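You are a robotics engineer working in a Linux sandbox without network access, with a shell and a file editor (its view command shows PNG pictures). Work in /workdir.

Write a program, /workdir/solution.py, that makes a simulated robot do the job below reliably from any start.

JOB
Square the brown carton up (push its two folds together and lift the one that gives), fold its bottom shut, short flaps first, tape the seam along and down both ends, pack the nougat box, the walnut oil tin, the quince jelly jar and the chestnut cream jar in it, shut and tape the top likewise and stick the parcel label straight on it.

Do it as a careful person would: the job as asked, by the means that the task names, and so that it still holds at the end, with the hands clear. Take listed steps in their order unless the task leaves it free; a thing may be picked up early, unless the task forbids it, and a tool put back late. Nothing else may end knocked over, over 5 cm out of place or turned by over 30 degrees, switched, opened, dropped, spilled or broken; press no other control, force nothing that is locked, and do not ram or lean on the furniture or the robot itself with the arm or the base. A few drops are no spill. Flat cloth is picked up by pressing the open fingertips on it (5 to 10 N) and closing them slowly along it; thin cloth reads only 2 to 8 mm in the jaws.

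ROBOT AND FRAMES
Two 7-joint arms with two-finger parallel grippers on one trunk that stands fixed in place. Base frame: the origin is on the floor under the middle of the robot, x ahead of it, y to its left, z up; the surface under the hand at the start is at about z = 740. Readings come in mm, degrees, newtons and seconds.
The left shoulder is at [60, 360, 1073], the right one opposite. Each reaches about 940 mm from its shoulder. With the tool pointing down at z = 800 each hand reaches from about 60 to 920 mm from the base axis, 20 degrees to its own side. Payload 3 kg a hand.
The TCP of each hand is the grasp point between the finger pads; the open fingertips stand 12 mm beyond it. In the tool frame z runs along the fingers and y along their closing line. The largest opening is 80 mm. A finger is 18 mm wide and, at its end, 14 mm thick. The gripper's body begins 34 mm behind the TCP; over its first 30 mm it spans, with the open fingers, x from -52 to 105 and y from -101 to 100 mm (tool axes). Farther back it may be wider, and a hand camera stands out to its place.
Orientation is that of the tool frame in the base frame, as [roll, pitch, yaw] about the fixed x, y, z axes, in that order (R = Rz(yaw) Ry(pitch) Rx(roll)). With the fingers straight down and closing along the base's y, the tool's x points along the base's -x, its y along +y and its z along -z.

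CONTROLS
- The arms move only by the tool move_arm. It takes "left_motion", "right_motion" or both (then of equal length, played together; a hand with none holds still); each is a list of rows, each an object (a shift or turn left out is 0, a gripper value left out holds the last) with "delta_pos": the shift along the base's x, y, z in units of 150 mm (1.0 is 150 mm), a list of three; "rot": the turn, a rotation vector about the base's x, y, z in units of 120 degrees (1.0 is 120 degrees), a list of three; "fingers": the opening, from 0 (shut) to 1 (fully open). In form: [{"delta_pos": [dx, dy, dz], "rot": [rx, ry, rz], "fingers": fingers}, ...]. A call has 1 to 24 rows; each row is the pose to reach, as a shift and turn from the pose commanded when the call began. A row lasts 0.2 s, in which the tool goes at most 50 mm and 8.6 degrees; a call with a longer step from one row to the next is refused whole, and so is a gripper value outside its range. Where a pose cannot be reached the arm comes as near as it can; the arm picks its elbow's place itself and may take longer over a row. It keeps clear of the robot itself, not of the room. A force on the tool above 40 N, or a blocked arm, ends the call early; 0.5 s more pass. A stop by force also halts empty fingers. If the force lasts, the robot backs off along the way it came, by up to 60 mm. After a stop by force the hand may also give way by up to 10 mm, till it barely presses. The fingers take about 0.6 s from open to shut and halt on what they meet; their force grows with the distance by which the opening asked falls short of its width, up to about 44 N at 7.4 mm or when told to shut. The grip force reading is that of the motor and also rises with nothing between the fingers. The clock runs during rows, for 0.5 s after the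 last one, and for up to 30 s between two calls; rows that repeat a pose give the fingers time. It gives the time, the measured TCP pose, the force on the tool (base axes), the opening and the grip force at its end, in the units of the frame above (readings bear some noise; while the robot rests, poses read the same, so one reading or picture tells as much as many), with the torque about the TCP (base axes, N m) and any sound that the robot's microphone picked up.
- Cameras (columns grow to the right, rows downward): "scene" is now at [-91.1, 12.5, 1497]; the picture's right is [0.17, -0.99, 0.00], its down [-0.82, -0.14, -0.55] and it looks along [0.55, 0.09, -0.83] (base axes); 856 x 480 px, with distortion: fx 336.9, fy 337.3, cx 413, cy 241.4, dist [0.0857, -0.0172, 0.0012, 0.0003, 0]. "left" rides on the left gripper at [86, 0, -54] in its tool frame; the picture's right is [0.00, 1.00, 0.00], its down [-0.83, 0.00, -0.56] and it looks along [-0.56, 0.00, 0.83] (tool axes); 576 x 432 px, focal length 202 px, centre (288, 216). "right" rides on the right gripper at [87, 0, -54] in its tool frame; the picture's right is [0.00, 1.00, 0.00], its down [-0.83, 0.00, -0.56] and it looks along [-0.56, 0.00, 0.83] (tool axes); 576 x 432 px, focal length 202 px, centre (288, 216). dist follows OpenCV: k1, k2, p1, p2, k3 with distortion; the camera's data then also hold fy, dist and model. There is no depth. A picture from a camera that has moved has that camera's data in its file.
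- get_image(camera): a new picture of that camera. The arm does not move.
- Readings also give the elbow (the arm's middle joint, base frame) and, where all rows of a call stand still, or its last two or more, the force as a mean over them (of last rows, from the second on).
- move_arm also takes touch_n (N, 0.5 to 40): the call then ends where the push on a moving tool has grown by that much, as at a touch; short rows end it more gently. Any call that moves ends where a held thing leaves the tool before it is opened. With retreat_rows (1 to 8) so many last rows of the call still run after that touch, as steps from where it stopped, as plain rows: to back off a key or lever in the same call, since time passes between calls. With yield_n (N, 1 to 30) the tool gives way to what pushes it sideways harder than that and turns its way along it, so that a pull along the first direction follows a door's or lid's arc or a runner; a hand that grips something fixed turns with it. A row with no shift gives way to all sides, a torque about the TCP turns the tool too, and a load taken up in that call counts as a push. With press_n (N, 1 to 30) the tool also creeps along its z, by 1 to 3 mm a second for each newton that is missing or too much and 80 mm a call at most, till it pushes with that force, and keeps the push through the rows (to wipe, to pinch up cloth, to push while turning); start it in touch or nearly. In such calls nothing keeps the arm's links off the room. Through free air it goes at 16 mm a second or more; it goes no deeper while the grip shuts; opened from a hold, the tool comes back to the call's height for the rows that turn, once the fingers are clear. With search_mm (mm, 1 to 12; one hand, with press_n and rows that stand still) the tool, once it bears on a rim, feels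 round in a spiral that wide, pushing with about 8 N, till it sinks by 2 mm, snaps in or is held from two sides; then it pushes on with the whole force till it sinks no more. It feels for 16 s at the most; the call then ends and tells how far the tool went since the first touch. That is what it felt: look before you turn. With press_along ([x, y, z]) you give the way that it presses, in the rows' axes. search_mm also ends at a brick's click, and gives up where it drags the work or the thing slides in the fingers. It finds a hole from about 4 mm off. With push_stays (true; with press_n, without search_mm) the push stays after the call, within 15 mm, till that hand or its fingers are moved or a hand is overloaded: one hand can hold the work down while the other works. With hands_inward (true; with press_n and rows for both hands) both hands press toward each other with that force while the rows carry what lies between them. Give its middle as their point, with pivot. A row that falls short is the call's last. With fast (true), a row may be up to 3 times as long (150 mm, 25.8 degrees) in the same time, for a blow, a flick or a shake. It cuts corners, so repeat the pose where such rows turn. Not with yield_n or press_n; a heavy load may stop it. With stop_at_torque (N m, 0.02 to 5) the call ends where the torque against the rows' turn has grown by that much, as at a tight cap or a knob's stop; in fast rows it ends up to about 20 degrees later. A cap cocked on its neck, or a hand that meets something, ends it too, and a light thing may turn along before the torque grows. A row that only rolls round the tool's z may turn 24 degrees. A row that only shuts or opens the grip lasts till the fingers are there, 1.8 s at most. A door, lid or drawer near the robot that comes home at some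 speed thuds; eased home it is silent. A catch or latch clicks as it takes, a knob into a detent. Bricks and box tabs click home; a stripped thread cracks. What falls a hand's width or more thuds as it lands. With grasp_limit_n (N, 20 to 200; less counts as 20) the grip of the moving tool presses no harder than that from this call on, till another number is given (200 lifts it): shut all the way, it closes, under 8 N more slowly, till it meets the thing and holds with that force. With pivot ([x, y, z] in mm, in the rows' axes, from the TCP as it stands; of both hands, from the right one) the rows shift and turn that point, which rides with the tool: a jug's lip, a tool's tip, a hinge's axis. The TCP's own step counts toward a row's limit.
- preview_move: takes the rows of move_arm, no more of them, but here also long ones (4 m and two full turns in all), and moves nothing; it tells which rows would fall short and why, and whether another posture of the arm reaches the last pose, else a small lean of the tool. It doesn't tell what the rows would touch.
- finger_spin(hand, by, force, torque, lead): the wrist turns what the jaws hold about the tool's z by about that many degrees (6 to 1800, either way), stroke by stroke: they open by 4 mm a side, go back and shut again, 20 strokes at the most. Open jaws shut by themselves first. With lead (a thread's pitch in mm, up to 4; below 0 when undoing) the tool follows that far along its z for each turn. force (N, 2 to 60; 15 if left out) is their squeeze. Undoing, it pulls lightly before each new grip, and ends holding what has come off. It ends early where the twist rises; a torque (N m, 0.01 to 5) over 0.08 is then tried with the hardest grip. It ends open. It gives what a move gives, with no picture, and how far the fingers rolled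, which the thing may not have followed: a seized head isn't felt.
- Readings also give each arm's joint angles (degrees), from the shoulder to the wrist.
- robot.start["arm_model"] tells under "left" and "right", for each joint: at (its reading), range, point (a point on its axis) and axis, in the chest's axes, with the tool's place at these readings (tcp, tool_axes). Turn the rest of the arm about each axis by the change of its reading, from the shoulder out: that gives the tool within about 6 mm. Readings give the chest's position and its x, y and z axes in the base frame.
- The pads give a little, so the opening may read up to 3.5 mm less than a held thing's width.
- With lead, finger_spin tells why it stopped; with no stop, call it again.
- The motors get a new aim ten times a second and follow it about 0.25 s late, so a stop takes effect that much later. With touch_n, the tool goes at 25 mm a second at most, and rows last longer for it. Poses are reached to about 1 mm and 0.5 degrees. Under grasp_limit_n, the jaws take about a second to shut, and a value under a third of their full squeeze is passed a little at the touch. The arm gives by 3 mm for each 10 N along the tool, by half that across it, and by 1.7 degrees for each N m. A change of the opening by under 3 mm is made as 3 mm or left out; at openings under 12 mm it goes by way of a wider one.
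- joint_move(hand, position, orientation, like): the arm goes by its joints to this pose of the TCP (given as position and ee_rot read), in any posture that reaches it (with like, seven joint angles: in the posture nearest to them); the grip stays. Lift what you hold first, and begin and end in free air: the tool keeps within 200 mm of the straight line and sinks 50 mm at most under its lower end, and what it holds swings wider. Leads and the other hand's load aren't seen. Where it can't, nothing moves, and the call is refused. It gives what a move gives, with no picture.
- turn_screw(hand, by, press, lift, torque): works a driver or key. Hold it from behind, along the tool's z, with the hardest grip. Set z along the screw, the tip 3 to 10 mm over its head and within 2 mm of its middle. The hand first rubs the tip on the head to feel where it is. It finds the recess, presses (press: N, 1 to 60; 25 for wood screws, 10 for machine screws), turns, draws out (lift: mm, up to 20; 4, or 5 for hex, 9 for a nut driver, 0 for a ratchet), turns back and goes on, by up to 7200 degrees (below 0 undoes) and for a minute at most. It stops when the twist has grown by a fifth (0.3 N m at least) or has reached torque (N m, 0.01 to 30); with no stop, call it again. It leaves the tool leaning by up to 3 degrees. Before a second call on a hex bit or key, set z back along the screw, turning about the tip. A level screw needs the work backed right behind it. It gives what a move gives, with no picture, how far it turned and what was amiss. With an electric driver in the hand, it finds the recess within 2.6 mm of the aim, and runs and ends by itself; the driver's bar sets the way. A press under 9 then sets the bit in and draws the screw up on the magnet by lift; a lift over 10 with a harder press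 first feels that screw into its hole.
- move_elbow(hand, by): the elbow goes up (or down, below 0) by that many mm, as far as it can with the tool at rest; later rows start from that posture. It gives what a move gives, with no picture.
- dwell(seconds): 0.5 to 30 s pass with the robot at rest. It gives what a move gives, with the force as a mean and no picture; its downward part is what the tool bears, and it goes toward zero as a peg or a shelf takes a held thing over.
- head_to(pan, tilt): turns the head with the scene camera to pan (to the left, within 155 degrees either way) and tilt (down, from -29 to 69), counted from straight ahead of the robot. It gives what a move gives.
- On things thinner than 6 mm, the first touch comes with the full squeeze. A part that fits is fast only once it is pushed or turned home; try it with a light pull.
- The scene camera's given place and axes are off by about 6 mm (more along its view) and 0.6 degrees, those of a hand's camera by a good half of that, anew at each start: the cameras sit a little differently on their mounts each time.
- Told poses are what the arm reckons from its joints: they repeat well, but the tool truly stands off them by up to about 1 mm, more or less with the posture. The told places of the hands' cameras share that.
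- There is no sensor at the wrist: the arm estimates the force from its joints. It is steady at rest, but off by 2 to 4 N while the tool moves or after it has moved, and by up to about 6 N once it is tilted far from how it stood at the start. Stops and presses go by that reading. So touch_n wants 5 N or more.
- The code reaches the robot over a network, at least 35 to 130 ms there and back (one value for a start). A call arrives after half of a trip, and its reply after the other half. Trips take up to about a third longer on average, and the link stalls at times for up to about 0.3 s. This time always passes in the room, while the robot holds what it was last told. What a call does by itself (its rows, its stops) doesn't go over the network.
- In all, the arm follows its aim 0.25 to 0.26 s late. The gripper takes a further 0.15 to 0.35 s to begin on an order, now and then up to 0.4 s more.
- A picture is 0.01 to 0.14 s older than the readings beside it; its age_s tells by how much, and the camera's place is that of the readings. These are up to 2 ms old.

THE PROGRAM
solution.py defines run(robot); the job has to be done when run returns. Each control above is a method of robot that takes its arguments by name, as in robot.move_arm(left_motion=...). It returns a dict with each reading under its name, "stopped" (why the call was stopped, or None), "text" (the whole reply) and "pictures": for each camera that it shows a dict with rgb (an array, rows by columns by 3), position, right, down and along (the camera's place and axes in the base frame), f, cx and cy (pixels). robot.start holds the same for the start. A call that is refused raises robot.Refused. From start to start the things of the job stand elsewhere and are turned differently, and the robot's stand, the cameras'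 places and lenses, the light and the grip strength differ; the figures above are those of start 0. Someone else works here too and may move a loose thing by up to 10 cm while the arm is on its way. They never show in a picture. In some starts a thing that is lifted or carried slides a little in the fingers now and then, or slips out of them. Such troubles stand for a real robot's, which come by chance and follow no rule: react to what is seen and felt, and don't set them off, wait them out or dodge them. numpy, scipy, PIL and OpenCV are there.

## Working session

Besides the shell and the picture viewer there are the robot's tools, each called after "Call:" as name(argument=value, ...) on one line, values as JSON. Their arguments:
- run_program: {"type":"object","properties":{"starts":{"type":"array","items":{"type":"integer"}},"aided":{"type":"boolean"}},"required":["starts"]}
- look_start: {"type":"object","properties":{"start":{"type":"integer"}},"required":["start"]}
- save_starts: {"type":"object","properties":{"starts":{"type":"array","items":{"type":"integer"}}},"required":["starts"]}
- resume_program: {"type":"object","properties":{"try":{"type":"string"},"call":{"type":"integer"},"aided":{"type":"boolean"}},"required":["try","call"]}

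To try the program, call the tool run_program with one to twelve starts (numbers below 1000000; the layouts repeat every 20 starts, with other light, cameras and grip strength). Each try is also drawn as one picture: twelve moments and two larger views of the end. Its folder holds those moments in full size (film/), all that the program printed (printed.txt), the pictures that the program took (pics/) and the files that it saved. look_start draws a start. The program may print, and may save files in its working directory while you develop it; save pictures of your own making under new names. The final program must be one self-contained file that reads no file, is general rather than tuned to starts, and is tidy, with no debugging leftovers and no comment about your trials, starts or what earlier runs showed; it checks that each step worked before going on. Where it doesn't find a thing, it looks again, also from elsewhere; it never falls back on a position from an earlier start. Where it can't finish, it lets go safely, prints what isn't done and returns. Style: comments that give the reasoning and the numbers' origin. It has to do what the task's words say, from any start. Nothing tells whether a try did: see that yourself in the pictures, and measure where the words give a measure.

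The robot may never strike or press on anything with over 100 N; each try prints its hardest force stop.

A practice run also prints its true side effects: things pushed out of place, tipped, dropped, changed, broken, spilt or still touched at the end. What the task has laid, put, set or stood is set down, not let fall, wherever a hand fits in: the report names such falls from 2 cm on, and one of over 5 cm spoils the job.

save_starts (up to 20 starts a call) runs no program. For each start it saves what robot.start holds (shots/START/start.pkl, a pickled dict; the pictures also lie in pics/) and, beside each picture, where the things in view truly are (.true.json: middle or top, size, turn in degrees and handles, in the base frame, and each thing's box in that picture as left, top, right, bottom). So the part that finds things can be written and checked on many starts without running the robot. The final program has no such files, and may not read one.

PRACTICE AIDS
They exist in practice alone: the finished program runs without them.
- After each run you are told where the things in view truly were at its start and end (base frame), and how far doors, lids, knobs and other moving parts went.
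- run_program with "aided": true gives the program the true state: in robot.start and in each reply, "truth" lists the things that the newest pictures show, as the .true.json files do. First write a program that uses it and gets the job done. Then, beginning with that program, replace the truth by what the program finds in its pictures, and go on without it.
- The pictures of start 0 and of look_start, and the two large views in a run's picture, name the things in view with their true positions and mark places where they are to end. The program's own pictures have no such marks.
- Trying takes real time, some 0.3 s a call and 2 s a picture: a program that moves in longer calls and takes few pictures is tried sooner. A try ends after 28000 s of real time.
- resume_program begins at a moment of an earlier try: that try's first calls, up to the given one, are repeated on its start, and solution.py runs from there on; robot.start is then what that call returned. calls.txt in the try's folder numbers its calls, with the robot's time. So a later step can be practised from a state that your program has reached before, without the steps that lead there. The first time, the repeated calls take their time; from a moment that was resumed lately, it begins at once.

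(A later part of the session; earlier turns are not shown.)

```bash
cd /workdir && for f in p1 p2 p3 p4 p5; do echo "#### $f"; cat dev/$f.py; done
```

```text
#### p1
def tp(b,tag,name=None):
    T=truth(b.reply); f=T.get('brown carton'); g=T.get(name)
    note(tag,'#%d'%b.robot.n,flaps(b).split('/')[1],f and (f['centre'],f['yaw'],f['tilt']),g and (g['centre'],g['yaw'],g['tilt']),'L',b.force('left').round(),'R',b.force('right').round(),[k for k in b.reply['text'].split('\n') if 'hear' in k])
def where(b):
    T=truth(b.robot.get_image(camera='scene')); KNOWN.update(T); f=T['brown carton']; u=turn(Z,f['yaw'])@X
    c=vec(*f['centre'])-np.cross(Z,u)*76.8; c[2]=740; return c,u
def run(robot):
    b=boot(robot)
    c,u=vec(506.5,-246.5,740),turn(Z,-91)@X; v=np.cross(Z,u)
    R=leaning(u,u,35); p=place(c+u*113.5+Z*30,R,(-9,0,12))
    way=[shifted(p,u*25+Z*50),shifted(p,u*10),shifted(p,-u*75),shifted(p,-u*40+Z*40),shifted(p,u*40+Z*150)]
    b.prepare(left=[(vec(450,200,CLEAR),leaning(-X))])
    b.prepare(fingers=80,right=[shifted(way[0],u*60+Z*100)]+way); b.move(right=[shifted(way[0],u*60+Z*100)]+way[:2]); b.move(right=way[2],step=12); b.move(right=way[3:]); 
    b.prepare(right=[(vec(450,-600,CLEAR),leaning(-X))])
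    c,u=where(b); note(c,u); u=-u; v=np.cross(Z,u); b.S.update(c=c,u=u); check(b,'pushed')
    def pack(name,g,along,w,top,depth,lam,off,slot,cam,floor,drop):
        R=leaning(along,-along,lam); pick=(vec(*g[:2],top-depth+12)+along*off,R)
        Rp=leaning(cam,-cam,lam); put=(slot+cam*off+Z*(floor-740+pick[0][2]-740+drop),Rp)
        b.prepare(fingers=w+22,left=[shifted(pick,Z*50),pick]); b.move(left=shifted(pick,Z*50)); b.move(left=pick,step=10); tp(b,'at',name)
        note('w',b.grip('left',0,grasp_limit_n=20)); b.move(left=shifted(pick,Z*70),step=15); tp(b,'lift',name)
        b.prepare(left=[shifted(put,Z*150),put]); b.move(left=shifted(put,Z*150)); tp(b,'over',name)
        for z in (60,30,15,5,0): b.move(left=shifted(put,Z*z),step=10); tp(b,'z%d'%z,name)
        b.picture('scene')
        b.grip('left',w+14); tp(b,'open',name); b.move(left=shifted(put,Z*150),step=15); tp(b,'out',name); b.picture('left'); check(b,name.split()[0])
    pack('nougat box',(549,222),turn(Z,-14)@X,45,774,14,12,22,c-v*28,v,744,4)
    pack('walnut oil tin',(487,105),turn(Z,-118)@X,36,807,30,15,0,c+v*45,v,744,3)
    pack('quince jelly jar',(373,29),-X,52,802,14,0,0,c-u*56,u,748,8)
    pack('chestnut cream jar',(436,193),-X,52,802,14,0,0,c+u*56,-u,748,8)
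    b.rise('left'); b.picture('scene')
#### p2
def tp(b,tag,name=None):
    T=truth(b.reply); f=T.get('brown carton'); g=T.get(name)
    note(tag,'#%d'%b.robot.n,flaps(b).split('/')[1],f and (f['centre'],f['yaw'],f['tilt']),g and (g['centre'],g['yaw'],g['tilt']),'L',b.force('left').round(),[k for k in b.reply['text'].split('\n') if 'hear' in k])
def run(robot):
    b=boot(robot)
    c,u=b.S['c'],b.S['u']; v=np.cross(Z,u)
    lk=look(vec(300,170,850),vec(400,80,775),up=-Z)
    lk=look(vec(300,150,860),vec(400,80,775),up=Z)
    try:
        b.prepare(fingers=80,left=[lk]); b.move(left=lk); b.picture('left')
    except Exception as e: note(e)
    def pack(name,g,along,w,top,depth,lam,off,slot,cam,floor,drop,force):
        R=leaning(along,-along,lam); pick=(vec(*g[:2],top-depth+12)+along*off,R)
        Rp=leaning(cam,-cam,lam); put=(slot+cam*off+Z*(floor-740+pick[0][2]-740+drop),Rp)
        b.prepare(fingers=w+22,left=[shifted(pick,Z*50),pick]); b.move(left=shifted(pick,Z*50)); b.picture('left'); b.move(left=pick,step=10); tp(b,'at',name)
        note('w',b.grip('left',0,grasp_limit_n=force)); b.move(left=shifted(pick,Z*70),step=15); tp(b,'lift',name)
        b.prepare(left=[shifted(put,Z*150),put]); b.move(left=shifted(put,Z*150)); tp(b,'over',name)
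        for z in (30,15,8,4,0): b.move(left=shifted(put,Z*z),step=10); tp(b,'z%d'%z,name)
        b.grip('left',w+14); tp(b,'open',name); b.move(left=shifted(put,Z*150),step=15); tp(b,'out',name); b.picture('left'); check(b,name.split()[0])
    pack('chestnut cream jar',(436,193),X,52,802,14,0,0,c+u*56,-u,748,6,200)
    pack('walnut oil tin',(412,92),turn(Z,-118+180)@X,36,807,32,15,0,c+v*45,v,744,3,30)
    pack('quince jelly jar',(373,29),Y,52,802,14,0,0,c-u*56,u,748,6,200)
    b.rise('left'); b.picture('scene')
#### p3
def tp(b,tag):
    T=truth(b.reply); f=T.get('brown carton')
    note(tag,'#%d'%b.robot.n,flaps(b).split('/')[1],f and (f['centre'],f['yaw'],f['tilt']),'L',b.force('left').round(),'R',b.force('right').round(),[k for k in b.reply['text'].split('\n') if 'hear' in k])
def where(b):
    T=truth(b.robot.get_image(camera='scene')); KNOWN.update(T); f=T['brown carton']; u=turn(Z,f['yaw'])@X
    c=vec(*f['centre'])-np.cross(Z,u)*76.8; c[2]=794; return c,-u
def park(b,hand): b.prepare(**{hand:[(vec(450,300 if hand=='left' else -600,CLEAR),leaning(-X))]})
def run(robot):
    b=boot(robot); park(b,'left')
    c,u=where(b); v=np.cross(Z,u)
    hold=(c-u*111.7+Z*(123-12),leaning(-v,-v,20)); R=leaning(u,u,15)
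    def at(s,h,z): return place(c+u*50+v*s*(75+h)+Z*(51+z),R,tip(R,0,-v*s-Z))
    way=lambda s:[at(s,75,110),at(s,75,35),at(s,40,42),at(s,3,55)]+[at(s,3-58*sind(a),58*cosd(a)) for a in (15,30,45)]+[at(s,10,60),at(s,30,110)]
    b.prepare(fingers=30,left=[hold]); b.move(left=shifted(hold,Z*40)); b.move(left=hold,step=10); b.grip('left',0); b.move(left=shifted(hold,-Z*4),step=2); tp(b,'held')
    b.prepare(fingers=0,right=[shifted(way(1)[0],u*200)]+way(1)+way(-1))
    for s in (1,-1):
        w=way(s); b.move(right=[at_height(b.aim['right'],1000),at_height(w[0],1000),w[0]]); b.move(right=w[1],step=15)
        for i in (2,3,6): b.move(right=w[(i if i<6 else 4):i+1],step=8); tp(b,'a%d'%i)
        b.move(right=w[7:],step=15); tp(b,'rest')
    b.move(right=shifted(w[-1],u*200+Z*100)); b.move(left=hold,step=2); b.grip('left',30); park(b,'left'); tp(b,'end'); check(b,'unsplayed')
    c,u=where(b); v=np.cross(Z,u)
    K=lambda a:np.interp(a,[0,15,30],[1.5,1.5,0])
    def play(hand,way,tag):
        b.move(**{hand:at_height(way[0],1000)}); b.move(**{hand:way[0]}); b.move(**{hand:way[1]},step=3); tp(b,'touch')
        b.move(**{hand:way[2:10]},step=4); tp(b,tag);  b.move(**{hand:way[10:]},step=4); tp(b,tag)
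    R=leaning(-v,v,20)
    short=lambda s:[place(edge(c+u*110*s+Z*47,u*s,a,k)-u*s*3+v*10,R,(-9,0,12)) for a,k in [(0,-15)]+[(a,K(a)) for a in range(0,106,5)]]
    b.prepare(fingers=0,right=short(1)+short(-1))
    for s in (1,-1): w=short(s); play('right',w,'short'); b.move(right=w[:9:-1]+[at_height(w[10],1000)],step=12)
    hold=place(c+v*15+Z*50.5,R,(-9,0,12))
    b.move(right=shifted(hold,Z*75),fingers=80); tp(b,'over'); b.move(right=hold,step=5); tp(b,'held')
    out=unit(-u-v); RL=leaning(out,out,30)
    way=[place(edge(c-u*75-v*75+Z*51,-v,a,k)-v*np.interp(a,[30,90],[0,22]),RL,(-9,0,12)) for a,k in [(0,-15)]+[(a,K(a)) for a in range(0,91,5)]]
    far=shifted(way[0],-u*200+Z*40)
    b.prepare(fingers=0,left=[far]+way); b.move(left=far); play('left',way,'front')
    b.rise('right'); b.move(left=way[:6:-1],step=8); b.move(left=[way[0],far]); tp(b,'L off'); park(b,'left')
    R=leaning(-v,v,12)
    way=[place(edge(c+u*20+v*75+Z*51,v,a,k)+v*np.interp(a,[0,30,90],[0,3,14]),R) for a,k in [(0,-15)]+[(a,K(a)) for a in range(0,89,4)]]
    b.move(right=at_height(way[0],CLEAR),fingers=0); play('right',way,'back'); b.move(right=way[:8:-1],step=8); b.rise('right'); tp(b,'off'); check(b,'four'); b.picture('scene')
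#### p4
def tp(b,tag):
    T=truth(b.reply); f=T.get('brown carton')
    note(tag,'#%d'%b.robot.n,flaps(b).split('/')[1],f and (f['centre'],f['yaw'],f['tilt']),'L',b.force('left').round(),'R',b.force('right').round(),[k for k in b.reply['text'].split('\n') if 'hear' in k])
def where(b):
    T=truth(b.robot.get_image(camera='scene')); KNOWN.update(T); f=T['brown carton']; u=turn(Z,f['yaw'])@X
    c=vec(*f['centre'])-np.cross(Z,u)*76.8; c[2]=792.3; return c,-u
def park(b,hand): b.prepare(**{hand:[(vec(450,300 if hand=='left' else -600,CLEAR),leaning(-X))]})
def feel(b,hand,pose,d,newtons,back=4,most=7):
    b.move(**{hand:shifted(pose,-d*back)},step=5); f0=b.force(hand); fs=[]
    for k in np.arange(-back+1.5,most,1.):
        b.move(**{hand:shifted(pose,d*k)}); f=-(b.force(hand)-f0)@d; fs.append(round(f,1))
        if f>=newtons: break
    note('  feel',k,vec(*fs)); return d*k
def run(robot):
    try: main(boot(robot))
    except Exception: note(traceback.format_exc()[-400:])
def main(b):
    c,u=where(b); v=np.cross(Z,u)
    def play(hand,way,tag):
        b.move(**{hand:at_height(way[0],1000 if hand=='right' else 945)}); b.move(**{hand:shifted(way[0],Z*15)}); d=feel(b,hand,way[0],-Z,5); 
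        way=[shifted(p,d*max(0,1-i/8)) for i,p in enumerate(way)]
        b.move(**{hand:way[1:4]},step=4); b.move(**{hand:way[4:9]},step=4); tp(b,tag);  b.move(**{hand:way[9:]},step=4); tp(b,tag)
    R=leaning(-v,v,20)
    short=lambda s:[place(edge(c+u*110*s+Z*47,u*s,a,0)-u*s*3+v*0,R,(-9,0,12)) for a in range(0,111,5)]
    b.prepare(fingers=0,right=short(1)+short(-1))
    for s in (1,-1): w=short(s); play('right',w,'short'); b.move(right=w[:9:-1]+[at_height(w[10],1000)],step=12); tp(b,'rest')
    b.picture('right')
    def hold(al,h,roll):
        Q=turn(v,-roll)@R
        return place(c+v*2-u*(110-76*sind(al)+9)+Z*(47+76*cosd(al)+3.5*sind(al)+h),Q,(-9,54*np.sign(Q[:,1]@-u),12))
    b.move(right=hold(54,20,14),fingers=80); tp(b,'over'); b.move(right=[hold(54,0,14),hold(62,0,14),hold(70,0,14)],step=5); tp(b,'half')
    b.move(right=place(c+v*2+Z*50.5,R,(-9,0,12)),step=5,swing=3); tp(b,'held')
    def long_(s,a0):
        n=v*s; out=unit(n+u*s); R=leaning(out,out,33); H=c+u*88*s+n*75+Z*51; way=[]
        for a in list(np.linspace(a0,45,8))+[55,65,75,85,90]:
            along,normal=Z*cosd(a)-n*sind(a),n*cosd(a)+Z*sind(a)
            spot=tip(R,0,-n-Z*2)
            way.append(place(H+along*74+normal*3.5,R,spot*(0,1,1)) if a<50 else place(H+along*np.interp(a,[55,90],[67,60])+normal*3.5,R,spot))
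        return [shifted(way[0],u*s*200+Z*60),shifted(way[0],Z*20+n*10)]+way+[shifted(way[-1],-Z*2)]
    f=long_(-1,-26); b.prepare(fingers=0,left=f); b.move(left=f[:2])
    for i,j in((2,3),(3,6),(6,11)): b.move(left=f[i:j],step=5); tp(b,'front')
    b.move(right=shifted(b.aim['right'],Z*100+v*30),step=15); b.move(left=f[11:],step=4); tp(b,'f90'); b.move(right=shifted(b.aim['right'],u*150+Z*50))
    k=long_(1,-14); b.prepare(fingers=0,right=k); b.move(right=k[:2])
    for i,j in((2,3),(3,6),(6,11),(11,20)): b.move(right=k[i:j],step=5); tp(b,'back')
    b.move(left=f[:8:-1],right=k[:8:-1],step=8); b.move(left=shifted(f[9],Z*40),right=shifted(k[9],Z*40)); b.move(left=f[0],right=k[0]); tp(b,'off'); park(b,'left'); b.rise('right'); check(b,'four'); b.picture('scene')
    c,u=where(b); v=np.cross(Z,u)
    g=vec(*KNOWN['red tape gun']['centre']) if 'red tape gun' in KNOWN else vec(575,-715,769); G=turn(Z,10)
    pick=(g+G@GRIP,G@TG)
    b.prepare(fingers=60,right=[pick]); b.move(right=shifted(pick,Z*40)); b.move(right=pick,step=10)
    note(b.grip('right',0)); b.move(right=shifted(pick,Z*30),step=8); b.move(right=at_height(pick,1000),step=20); b.rise('right')
    P=lambda s,z,psi=-35:gunpose(c+Z*(54.5+z)-u*s,-u,psi)
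    way=[P(-170,80),P(-150,-60),P(-126,-60),P(-126,12),P(110,12),P(110,120)]
    b.prepare(right=way); gl(b,'over'); b.move(right=way[0])
    RL=leaning(u,-u,30); hold=place(c-u*70+Z*54.5,RL,tip(RL))
    b.prepare(fingers=60,left=[shifted(hold,-u*150+Z*80),hold]); b.move(left=shifted(hold,Z*70)); b.move(left=shifted(hold,Z*3),step=8); tp(b,'hold')
    b.move(left=shifted(hold,-Z*6),step=2); tp(b,'hold'); b.S.update(c=c,u=u); check(b,'ready')
    p,R=b.pose('right'); G=R@TG.T; g=truth(b.reply)['red tape gun']; w0,w1=[(G.T@(vec(*x)-p)+GRIP)[2] for x in(g['centre'],g['handles'][0])]; off=w0+(w0-w1)*141.5/93; note('off',off)
    P=lambda s,z,psi=-35:gunpose(c+Z*(54.5+z)-u*s+v*off,-u,psi)
    b.move(right=P(-150,-60),step=20); d=feel(b,'right',P(-125.5,-60),-u,5,6,10); gl(b,'touch')
    for z in (-40,-20,-4): b.move(right=shifted(P(-125.5,z),d-u),step=4); gl(b,'z%d'%z)
    b.move(right=[P(-132,-2),P(-130,20),P(-108,20)],step=6); gl(b,'corner'); d=feel(b,'right',P(-108,12),-Z,5,6,10)
    for x in (-80,-50,-20,10): b.move(right=shifted(P(x,11),d),step=5); gl(b,'x%d'%x)
    b.picture('scene'); b.picture('left')
    b.move(left=shifted(b.aim['left'],Z*25-u*10),step=8); b.move(left=shifted(b.aim['left'],Z*60-u*250))
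    for x in (50,100): b.move(right=shifted(P(x,11),d),step=5); gl(b,'x%d'%x)
    b.move(right=P(100,130),step=15); gl(b,'up'); b.move(right=P(-300,130)); b.picture('scene'); b.picture('right'); check(b,'strip')
#### p5
def tp(b,tag):
    T=truth(b.reply); f=T.get('brown carton')
    note(tag,'#%d'%b.robot.n,flaps(b).split('/')[1],f and (f['centre'],f['yaw'],f['tilt']),'L',b.force('left').round(),'R',b.force('right').round(),[k for k in b.reply['text'].split('\n') if 'hear' in k])
def where(b):
    T=truth(b.robot.get_image(camera='scene')); KNOWN.update(T); f=T['brown carton']; u=turn(Z,f['yaw'])@X
    c=vec(*f['centre'])-np.cross(Z,u)*76.8; c[2]=792.3; return c,(u if u[1]<0 else -u)
def park(b,hand): b.prepare(**{hand:[(vec(450,300 if hand=='left' else -600,CLEAR),leaning(-X))]})
def feel(b,hand,pose,d,newtons,back=4,most=7):
    b.move(**{hand:shifted(pose,-d*back)},step=5); f0=b.force(hand); fs=[]
    for k in np.arange(-back+1.5,most,1.):
        b.move(**{hand:shifted(pose,d*k)}); f=-(b.force(hand)-f0)@d; fs.append(round(f,1))
        if f>=newtons: break
    note('  feel',k,vec(*fs)); return d*k
def shift(b,c,n,half,to,by,top):
    ways={}
    for hand,s in (('left',1),('right',-1)):
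        R=leaning(n*s,n*s,10); p=c+s*n*half; p[2]=top-32
        p0=place(p,R,(-9,0,12)); w=[shifted(p0,n*s*20+Z*80),shifted(p0,n*s*20),shifted(p0,-n*s*1.5)]
        for k in range(1,7):
            Q=turn(Z,by*k/6); w.append((c+(to-c)*k/6+Q@(w[2][0]-c),Q@R))
        w+=[shifted(w[-1],Q@n*s*15),shifted(w[-1],Q@n*s*15+Z*80)]; ways[hand]=w
    b.prepare(fingers=80,**ways)
    for i,j,step in ((0,1,45),(1,2,20),(2,3,4),(3,9,10),(9,11,20)):
        b.move(step=step,swing=4,**{h:w[i:j] for h,w in ways.items()}); tp(b,'spin%d'%j)
def run(robot):
    try: main(boot(robot))
    except Exception: note(traceback.format_exc()[-400:])
def main(b):
    c,u=where(b); shift(b,c,-u,113.5,vec(520,-210,c[2]),25,847); b.rise('left','right'); park(b,'left'); park(b,'right'); c,u=where(b); v=np.cross(Z,u); note(c,u)
    lk=look(vec(480,190,880),vec(593,110,805),up=Z)
    g=vec(*KNOWN['red tape gun']['centre']) if 'red tape gun' in KNOWN else vec(575,-715,769); G=turn(Z,10)
    pick=(g+G@GRIP,G@TG)
    b.prepare(fingers=60,right=[pick]); b.move(right=shifted(pick,Z*40)); b.move(right=pick,step=10)
    note(b.grip('right',0)); b.move(right=shifted(pick,Z*30),step=8); b.picture('right'); b.move(right=at_height(pick,1000),step=20); b.rise('right')
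    P=lambda s,z,psi=-35:gunpose(c+Z*(54.5+z)-u*s,-u,psi)
    way=[P(-170,80),P(-150,-60),P(-126,-60),P(-126,12),P(110,12),P(110,120)]
    b.prepare(right=way); gl(b,'over'); b.move(right=way[0]); b.picture('right')
    RL=leaning(u,-u,30); hold=place(c-u*70+Z*54.5,RL,tip(RL))
    b.prepare(fingers=60,left=[shifted(hold,-u*150+Z*80),hold]); b.move(left=shifted(hold,Z*70)); b.move(left=shifted(hold,Z*3),step=8); tp(b,'hold')
    b.move(left=shifted(hold,-Z*6),step=2); tp(b,'hold'); b.S.update(c=c,u=u); check(b,'ready'); b.picture('left')
    p,R=b.pose('right'); G=R@TG.T; g=truth(b.reply)['red tape gun']; w0,w1=[(G.T@(vec(*x)-p)+GRIP)[2] for x in(g['centre'],g['handles'][0])]; off=w0+(w0-w1)*141.5/93; note('off',off)
    P=lambda s,z,psi=-35:gunpose(c+Z*(54.5+z)-u*s+v*off,-u,psi)
    b.move(right=P(-150,-60),step=20); d=feel(b,'right',P(-125.5,-60),-u,5,6,10); gl(b,'touch')
    for z in (-40,-20,-4): b.move(right=shifted(P(-125.5,z),d-u),step=4); gl(b,'z%d'%z)
    b.move(right=[P(-132,-2),P(-130,20),P(-108,20)],step=6); gl(b,'corner'); b.picture('left'); d=feel(b,'right',P(-108,12),-Z,5,6,10)
    for x in (-50,10): b.move(right=shifted(P(x,11),d),step=5); gl(b,'x%d'%x)
    b.move(left=shifted(b.aim['left'],Z*25-u*10),step=8); b.move(left=shifted(b.aim['left'],Z*60-u*250))
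    for x in (50,100): b.move(right=shifted(P(x,11),d),step=5); gl(b,'x%d'%x)
    b.move(right=P(100,130),step=15); gl(b,'up'); b.move(right=P(-300,130)); b.picture('scene')
    b.prepare(right=[pick]); b.move(right=shifted(pick,Z*40)); b.move(right=shifted(pick,Z*1),step=4); gl(b,'down'); b.grip('right',60); b.rise('right'); check(b,'strip')
    R=leaning(u,u,10); lk=(c+u*200+Z*130,R); b.prepare(right=[lk]); b.move(right=lk); b.picture('right'); park(b,'right')
    lk=(vec(520,110,860),leaning(-X,-X,15)); b.prepare(left=[lk]); b.move(left=lk); b.picture('left')
    lk=(vec(580,200,830),leaning(Y,Y,25)); b.prepare(left=[lk]); b.move(left=lk); b.picture('left'); b.rise('left'); check(b,'looked')
```

```bash
cd /workdir && for f in e2 e15 e17 f4 f5 h5 h6 h8; do echo "#### $f"; cat dev/$f.py; done; ls runs
```

```text
#### e2
def run(robot):
    b=Bot(robot)
    g=truth(robot.start)['red tape gun']; log(g)
    hp=np.array(g['handles'][0]); 
    Rg=rot(Z,g['yaw'])@DOWN
    b.go(right=(hp+Z*150,Rg)); b.pic('right')
    b.go(right=(hp,Rg),step=20); tr(b,'at')
    b.pic('right')
    b.last=robot.move_arm(right_motion=[{'fingers':0}]); tr(b,'shut')
    b.go(right=(hp+Z*60,Rg),step=10); tr(b,'lift'); log(b.last['right_ft_torque'],truth(b.last).get('red tape gun'))
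    b.pic('right')
    b.go(right=(hp+Z*60-Y*190+X*60,Rg),step=20)
    b.go(right=(hp+Z*2-Y*190+X*60,Rg),step=10); tr(b,'set')
    b.last=robot.move_arm(right_motion=[{'fingers':1}])
    b.go(right=(hp+Z*150-Y*190+X*60,Rg))
    b.go(right=(A(485,-200,900),DOWN))
    b.go(right=(A(485,-200,775),DOWN))
    b.go(right=(A(485,-200,750),DOWN),step=3,touch_n=6); tr(b,'touch')
    p=b.cmd['right'][0]-Z*2
    b.go(right=(p,DOWN)); tr(b,'press')
    b.go(right=(p-Y*110,DOWN),step=10); tr(b,'drag')
    b.go(right=(p-Y*110+Z*200,DOWN)); tr(b,'up')
    b.pic('scene');tr(b,'pic',b.img)
#### e15
def run(robot):
    b=Bot(robot)
    c=A(484,-222,742);u=rot(Z,-89)@X; v=np.cross(Z,u)
    B=c+110*u; B[2]=743.5
    L=c-110*u; L[2]=740
    I=np.interp; W=45
    def right(t,k=None,gap=None):
        a=np.radians(t); tau=I(t,[10,30],[20,25]); ta=np.radians(tau)
        if k is None: k=0
        if gap is None: gap=I(t,[68,80,95,130],[1,-7,-5,-3])
        Cu,Cz=150*np.cos(a),150*np.sin(a); oz=Cz+3.5+gap-W*np.sin(ta)
        E=[(Cu+3.5*np.sin(a),Cz-3.5*np.cos(a)),(Cu,Cz+3.5)]
        ou=max([eu-(ez-oz)*np.tan(ta) for eu,ez in E if ez>oz]+[Cu+(oz-Cz)/np.tan(a)+3.5/np.sin(a)]*int(oz<E[0][1] and t>30))
        R=rot(v,tau)@frame(-Z,-v)
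        side=np.sign(R[:,1]@u)
        return B+u*(ou-k)+Z*oz-R@A(0,side*W/2,12),R
    def left(t,k=None):
        if k is None: k=I(t,[6,10,14,20,30,50],[11,8,5,3,1,-1])
        lean=I(t,[30,70,82],[0,27,37]); R=rot(-v,lean)@frame(-Z,-u)
        return L+u*k+Z*(1+max(18*np.sin(np.radians(lean)),10+(lean-30)*1.9))-R@A(-9,0,12),R
    up=lambda P,d:(P[0]+d,P[1])
    def side(t,k=None):
        a=np.radians(t); d=u*np.cos(a)+Z*np.sin(a); n=u*np.sin(a)-Z*np.cos(a)
        if k is None: k=I(t,[6,10,14,20,30,40],[11,8,5,3,1,0])
        R=rot(v,-3)@frame(-Z,u)
        return B+d*150+3.5*n-u*k-R@A(-9,0,I(t,[2,6],[8.5,6])),R
    def left0(t,k=None):
        if k is None: k=I(t,[6,10,14,20,30,50],[11,8,5,3,1,0])
        return left(0,k)
    b.cmd['right']=right(10,-4); b.cmd['left']=left(12,-1)
    b.go(left=left(70,-12),step=4,turn=3); b.go(left=left(70,-1),step=4)
    for t in (10,20,30,40,50,60,70,75,80):
        b.go(right=right(t),step=4,turn=3)
        if t>60: tr(b,'arc %d %.1f'%(t,th(b)))
    if th(b)<60: return
    b.go(left=up(left(70),-u*10),step=1.5);tr(b,'left off %.1f'%th(b))
    b.go(left=up(left(70),-u*10+Z*200))
    b.go(left=up(left(0),-u*150+Z*250))
    for t in (86,92,100,110,120,130):
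        b.go(right=right(t),step=4);tr(b,'arc %d %.1f'%(t,th(b)))
        if th(b)<60: return
    b.pic('scene')
    for t in (120,110,100,90,80,70,60,50):
        b.go(right=right(t,0,-4),step=5);tr(b,'back %d %.1f'%(t,th(b)))
    b.go(right=up(right(50),u*20+Z*80),step=4);tr(b,'off %.1f'%th(b))
    b.last=robot.dwell(seconds=10);tr(b,'dwell %.1f'%th(b))
    b.pic('scene')
#### e17
def run(robot):
    b=Bot(robot)
    c=A(484,-222,742);u=rot(Z,-89)@X; v=np.cross(Z,u)
    B=c+110*u; B[2]=743.5
    L=c-110*u; L[2]=740
    I=np.interp; W=45
    def right(t,k=None,gap=None):
        a=np.radians(t); tau=I(t,[10,30,110,150],[20,25,25,10]); ta=np.radians(tau)
        if k is None: k=0
        if gap is None: gap=I(t,[68,80,95,130],[1,-7,-5,-3])
        Cu,Cz=150*np.cos(a),150*np.sin(a); oz=Cz+3.5+gap-W*np.sin(ta)
        E=[(Cu+3.5*np.sin(a),Cz-3.5*np.cos(a)),(Cu,Cz+3.5)]
        ou=max([eu-(ez-oz)*np.tan(ta) for eu,ez in E if ez>oz]+[Cu+(oz-Cz)/np.tan(a)+3.5/np.sin(a)]*int(oz<E[0][1] and t>30))
        R=rot(v,tau)@frame(-Z,-v)
        side=np.sign(R[:,1]@u)
        return B+u*(ou-k)+Z*oz-R@A(0,side*W/2,12),R
    def left(t,k=None):
        if k is None: k=I(t,[6,10,14,20,30,50],[11,8,5,3,1,-1])
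        lean=I(t,[30,70,82],[0,27,37]); R=rot(-v,lean)@frame(-Z,-u)
        return L+u*k+Z*(1+max(18*np.sin(np.radians(lean)),10+(lean-30)*1.9))-R@A(-9,0,12),R
    up=lambda P,d:(P[0]+d,P[1])
    def side(t,k=None):
        a=np.radians(t); d=u*np.cos(a)+Z*np.sin(a); n=u*np.sin(a)-Z*np.cos(a)
        if k is None: k=I(t,[6,10,14,20,30,40],[11,8,5,3,1,0])
        R=rot(v,-3)@frame(-Z,u)
        return B+d*150+3.5*n-u*k-R@A(-9,0,I(t,[2,6],[8.5,6])),R
    def left0(t,k=None):
        if k is None: k=I(t,[6,10,14,20,30,50],[11,8,5,3,1,0])
        return left(0,k)
    b.cmd['right']=right(110)
    def arc(a,z,gap):
        n=int(abs(z-a)/2)+1
        b.play({'right':[right(t,0,gap) for t in np.linspace(a,z,n+1)[1:]]})
    arc(110,131,-2.5); b.last=robot.dwell(seconds=25); o=['top %.1f'%th(b)]
    arc(131,80,-3.5); o.append('%.1f'%th(b))
    for g in (-1,1,4):
        b.go(right=right(80,0,g),step=1); o.append('%.1f'%th(b))
    for d in (2,4,6,8,11,14):
        b.go(right=right(80-d,0,4),step=1.5); o.append('%.1f'%th(b))
    tr(b,' '.join(o))
    b.go(right=up(right(66),u*20+Z*80),step=8)
    b.pic('scene'); b.last=b.img
    c,uu,w,t=carton(b); log(c,uu,w,t)
    c0=c+Z*12
    S=lambda c,az,k:dict(left=squeeze(c,u,-1,az,k),right=squeeze(c,u,1,az,k))
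    U=lambda D,d:{h:up(P,d) for h,P in D.items()}
    b.go(**U(S(c0,30,-30),Z*150),fingers={'left':40,'right':40}); b.show()
    b.go(**S(c0,30,-30)); tr(b,'pre')
    b.go(**S(c0,30,4),step=4); tr(b,'squeezed %.1f'%th(b)); log(b.last['left_ft_force'])
    b.go(**S(c0+Z*90,30,4),step=10); tr(b,'lifted')
    b.go(**S(c0+Z*90,-60,4),turn=4); tr(b,'turned'); log(carton(b)); b.pic('scene')
    b.go(**S(A(c[0]+12,c[1],866),-60,4),step=5); tr(b,'down');log(carton(b))
    b.go(**S(A(c[0]+12,c[1],866),-60,-30),step=3); tr(b,'released');log(carton(b),flaps(b,'top'),flaps(b,'bottom'))
    b.go(**U(S(A(c[0]+12,c[1],866),-60,-60),Z*30))
    b.go(**U(S(A(c[0]+12,c[1],866),0,-150),Z*150)); b.pic('scene'); b.last=b.img; log(carton(b),flaps(b,'top'),flaps(b,'bottom')); b.show()
#### f4
def run(robot):
    b=boot(robot,69)
    if 'dry' in str(type(robot)).lower(): c=vec(486.5,-243,817); t=77
    else: c=true_box(b); t=th(b)
    u=turn(Z,-89)@X; w=np.cross(Z,u); d=u*cosd(t)+Z*sind(t)
    edge=c+w*127; edge[2]=740
    mid=c-u*111.7-w*(123-13)+d*15
    R=frame(w*cosd(22)-d*sind(22),d)
    def at(a,lift=0):
        Q=turn(u,-a); return edge+Q@(mid-edge)+Z*lift-w*205*a/90,Q@R
    pre=shifted(at(0),-R[:,2]*45)
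    arc=[at(a,1*(0<a<90)) for a in np.linspace(0,90,19)]
    b.prepare(right=[(vec(450,-600,CLEAR),leaning(-X))]); b.prepare(fingers=30,left=[pre]+arc)
    b.move(left=pre); b.move(left=arc[0],step=10); b.picture('left')
    note(b.grip('left',0)); tr(b,'pinched')
    for i in range(3,19,3):
        b.move(left=arc[i-2:i+1],swing=4); tr(b,'a%d'%(i*5))
    b.grip('left',30); tr(b,'open')
    b.move(left=shifted(arc[-1],-arc[-1][1][:,2]*50),step=10); b.rise('left'); tr(b,'up')
    check(b,'up'); b.picture('scene')
#### f5
def run(robot):
    b=boot(robot)
    c=vec(514,-247.5,866); u=turn(Z,-91)@X; v=np.cross(Z,u)
    def edge(H,n,a,k): return H+n*(-76*sind(a)+3.5*cosd(a))+Z*(76*cosd(a)+3.5*sind(a)-k)
    def play(hand,way,tag):
        b.move(**{hand:way[0]}); b.move(**{hand:way[1]},step=3); tr(b,'touch')
        for i in range(2,len(way),6):
            b.move(**{hand:way[i:i+6]},step=4); tr(b,tag+'%d'%(5*(i+4)))
    K=lambda a:np.interp(a,[0,15,30],[1.5,1.5,0])
    out=unit(-u-v); RL=leaning(out,out,30)
    way=[place(edge(c-u*75-v*75+Z*51,-v,a,k)-v*np.interp(a,[30,90],[0,22]),RL,(-9,0,12)) for a,k in [(0,-15)]+[(a,K(a)) for a in range(0,91,5)]]
    far=shifted(way[0],-u*200+Z*40)
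    b.prepare(fingers=0,left=[far]+way); b.move(left=far); play('left',way,'f'); b.picture('scene'); check(b,'front')
    b.rise('right'); tr(b,'R off')
    b.move(left=way[:6:-1],step=8); b.move(left=[way[0],far]); tr(b,'L off'); b.picture('scene')
    check(b,'three')
#### h5
def pose_now(b):
    T=truth(b.robot.get_image(camera='scene')); f=T['brown carton']; u=turn(Z,f['yaw'])@X
    return vec(*f['centre'])+np.cross(Z,u)*76.8*(1 if f['centre'][2]>830 else -1),u
def spin(b,c,u,to,top):
    v=np.cross(Z,u)
    n=max((u,-u,v,-v),key=lambda d:-d[0]); long_=abs(n@v)>.7
    t=np.cross(n,Z); half,arm=(78.5,85) if long_ else (113.5,55)
    ways={}
    for hand,s,lean in (('left',1,25),('right',-1,10)):
        R=leaning(n*s,n*s,lean); p=c+s*(n*half+t*arm); p[2]=top-25
        p0=place(p,R,(-9,0,12)); w=[shifted(p0,n*s*20+Z*70),shifted(p0,n*s*20),p0]
        for k in range(1,7):
            Q=turn(Z,-15*k); w.append((c+(to-c)*k/6+Q@(p0[0]-c),Q@R))
        w+=[shifted(w[-1],Q@n*s*15),shifted(w[-1],Q@n*s*15+Z*70)]; ways[hand]=w
    b.prepare(fingers=0,**ways)
    for i,j,step in ((0,1,45),(1,2,20),(2,3,5),(3,6,12),(6,9,12),(9,11,20)):
        b.move(step=step,**{h:w[i:j] for h,w in ways.items()}); tr(b,'spin%d'%j)
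def run(robot):
    b=boot(robot)
    to=vec(515,-247,866)
    for k in range(2):
        b.rise('left','right'); c,u=pose_now(b); note(c,u); spin(b,c,u,to,920.5)
    b.rise('left','right'); c,u=pose_now(b); note(c,u); check(b,'spun')
#### h6
def quarter(b,c,u,h0,h1,contact,K=5,g=48):
    """rolls the top away from the robot; contact: offset from the walls' centre at the start"""
    def S(a,k,lift):
        Q=turn(u,-a); mid=vec(*c[:2],740+h0*cosd(a)+h1*sind(a)+lift); o={}
        for hand,s in (('left',-1),('right',1)):
            out=u*s; R=Q@turn(u,45 if s<0 else 30)@leaning(-X,out,g); o[hand]=place(mid+Q@contact+out*(113.5-k),R,tip(R,80,-out))
        return o
    steps=[S(0,-20,0),S(0,-3,0),S(0,K,0),S(0,K,5)]+[S(a,K,5) for a in range(10,91,10)]+[S(90,K,0),S(90,-20,0)]
    W=lambda i,j:{h:[s[h] for s in steps[i:j]] for h in HANDS}
    b.prepare(fingers=80,**W(0,99))
    for i,j,step in ((0,1,45),(1,2,8),(2,3,2),(3,4,3),(4,7,12),(7,10,12),(10,13,12),(13,14,3),(14,15,6)):
        b.move(step=step,swing=5,**W(i,j)); tr(b,'q%d'%j)
    b.rise('left','right')
def run(robot):
    b=boot(robot)
    c,u=vec(508,-247,866),turn(Z,-91)@X
    quarter(b,c,u,126,78.5,vec(0,0,0)); check(b,'lying'); b.picture('scene')
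    quarter(b,c,u,78.5,54.5,-X*25+Z*20); check(b,'upright'); b.picture('scene')
#### h8
def tp(b,tag):
    T=truth(b.reply); f=T.get('brown carton'); note(tag,flaps(b).split('/')[1],f and (f['centre'],f['yaw'],f['tilt']),'L',b.force('left').round(),'R',b.force('right').round(),[k for k in b.reply['text'].split('\n') if 'hear' in k])
def run(robot):
    b=boot(robot)
    c,u=vec(508.5,-247,740),turn(Z,-91)@X; v=np.cross(Z,u)
    RL=leaning(-v,-u,0); hold=(c-u*111.7+Z*(177-12),leaning(-v,-v,20))
    def arc(s,a,r=58):
        R=leaning(u,u,15); n=v*s
        return place(c+u*50+n*(75+r*sind(a))+Z*(105+r*cosd(a)),R,tip(R,0,n-Z))
    way=lambda s:[shifted(arc(s,-10),Z*50)]+[arc(s,a) for a in range(-10,101,10)]
    b.prepare(left=[hold],right=way(1)+way(-1)[:1]+way(-1)) if 0 else None
    b.prepare(right=[(vec(500,-500,CLEAR),leaning(u))])
    b.prepare(fingers=30,left=[hold]); b.move(left=shifted(hold,Z*40)); b.move(left=hold,step=10); b.grip('left',0); b.move(left=shifted(hold,-Z*4),step=2); tp(b,'held')
    b.prepare(fingers=0,right=[shifted(way(1)[0],u*200)]+way(1)+way(-1)[:1]+way(-1))
    for s in (1,-1):
        w=way(s); b.move(right=at_height(w[0],1000)); b.move(right=w[0]); b.move(right=w[1],step=15)
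        for i in (2,5,8,11): b.move(right=w[i:i+3],step=8); tp(b,'a%d'%min(100,i*10))
        b.move(right=[w[8],w[5],w[2],w[0]],step=15); tp(b,'rest')
    b.move(right=shifted(w[0],u*200+Z*100)); b.move(left=hold,step=2); b.grip('left',30); b.rise('left','right'); tp(b,'end'); check(b,'splayed'); b.picture('scene')
002_start1
003_start0
004_start12
005_start12
006_start6
007_start6
008_start6
009_start6
010_start6
011_start6
012_start6
013_start6
014_start12
015_start6
016_start6
017_start6
018_start6
019_start6
020_start6
021_start6
022_start6
023_start6
024_start6
025_start6
026_start6
027_start6
028_start6
029_start6
030_start6
031_start6
032_start6
033_start6
034_start6
035_start6
036_start6
037_start6
038_start6
039_start6
040_start6
041_start6
042_start6
043_start6
044_start6
045_start6
046_start6
047_start6
048_start6
049_start6
050_start6
051_start6
052_start6
053_start6
054_start6
055_start6
056_start6
057_start6
058_start6
059_start6
060_start6
061_start6
062_start6
063_start6
064_start6
065_start6
066_start6
067_start6
068_start6
069_start6
070_start6
071_start6
```

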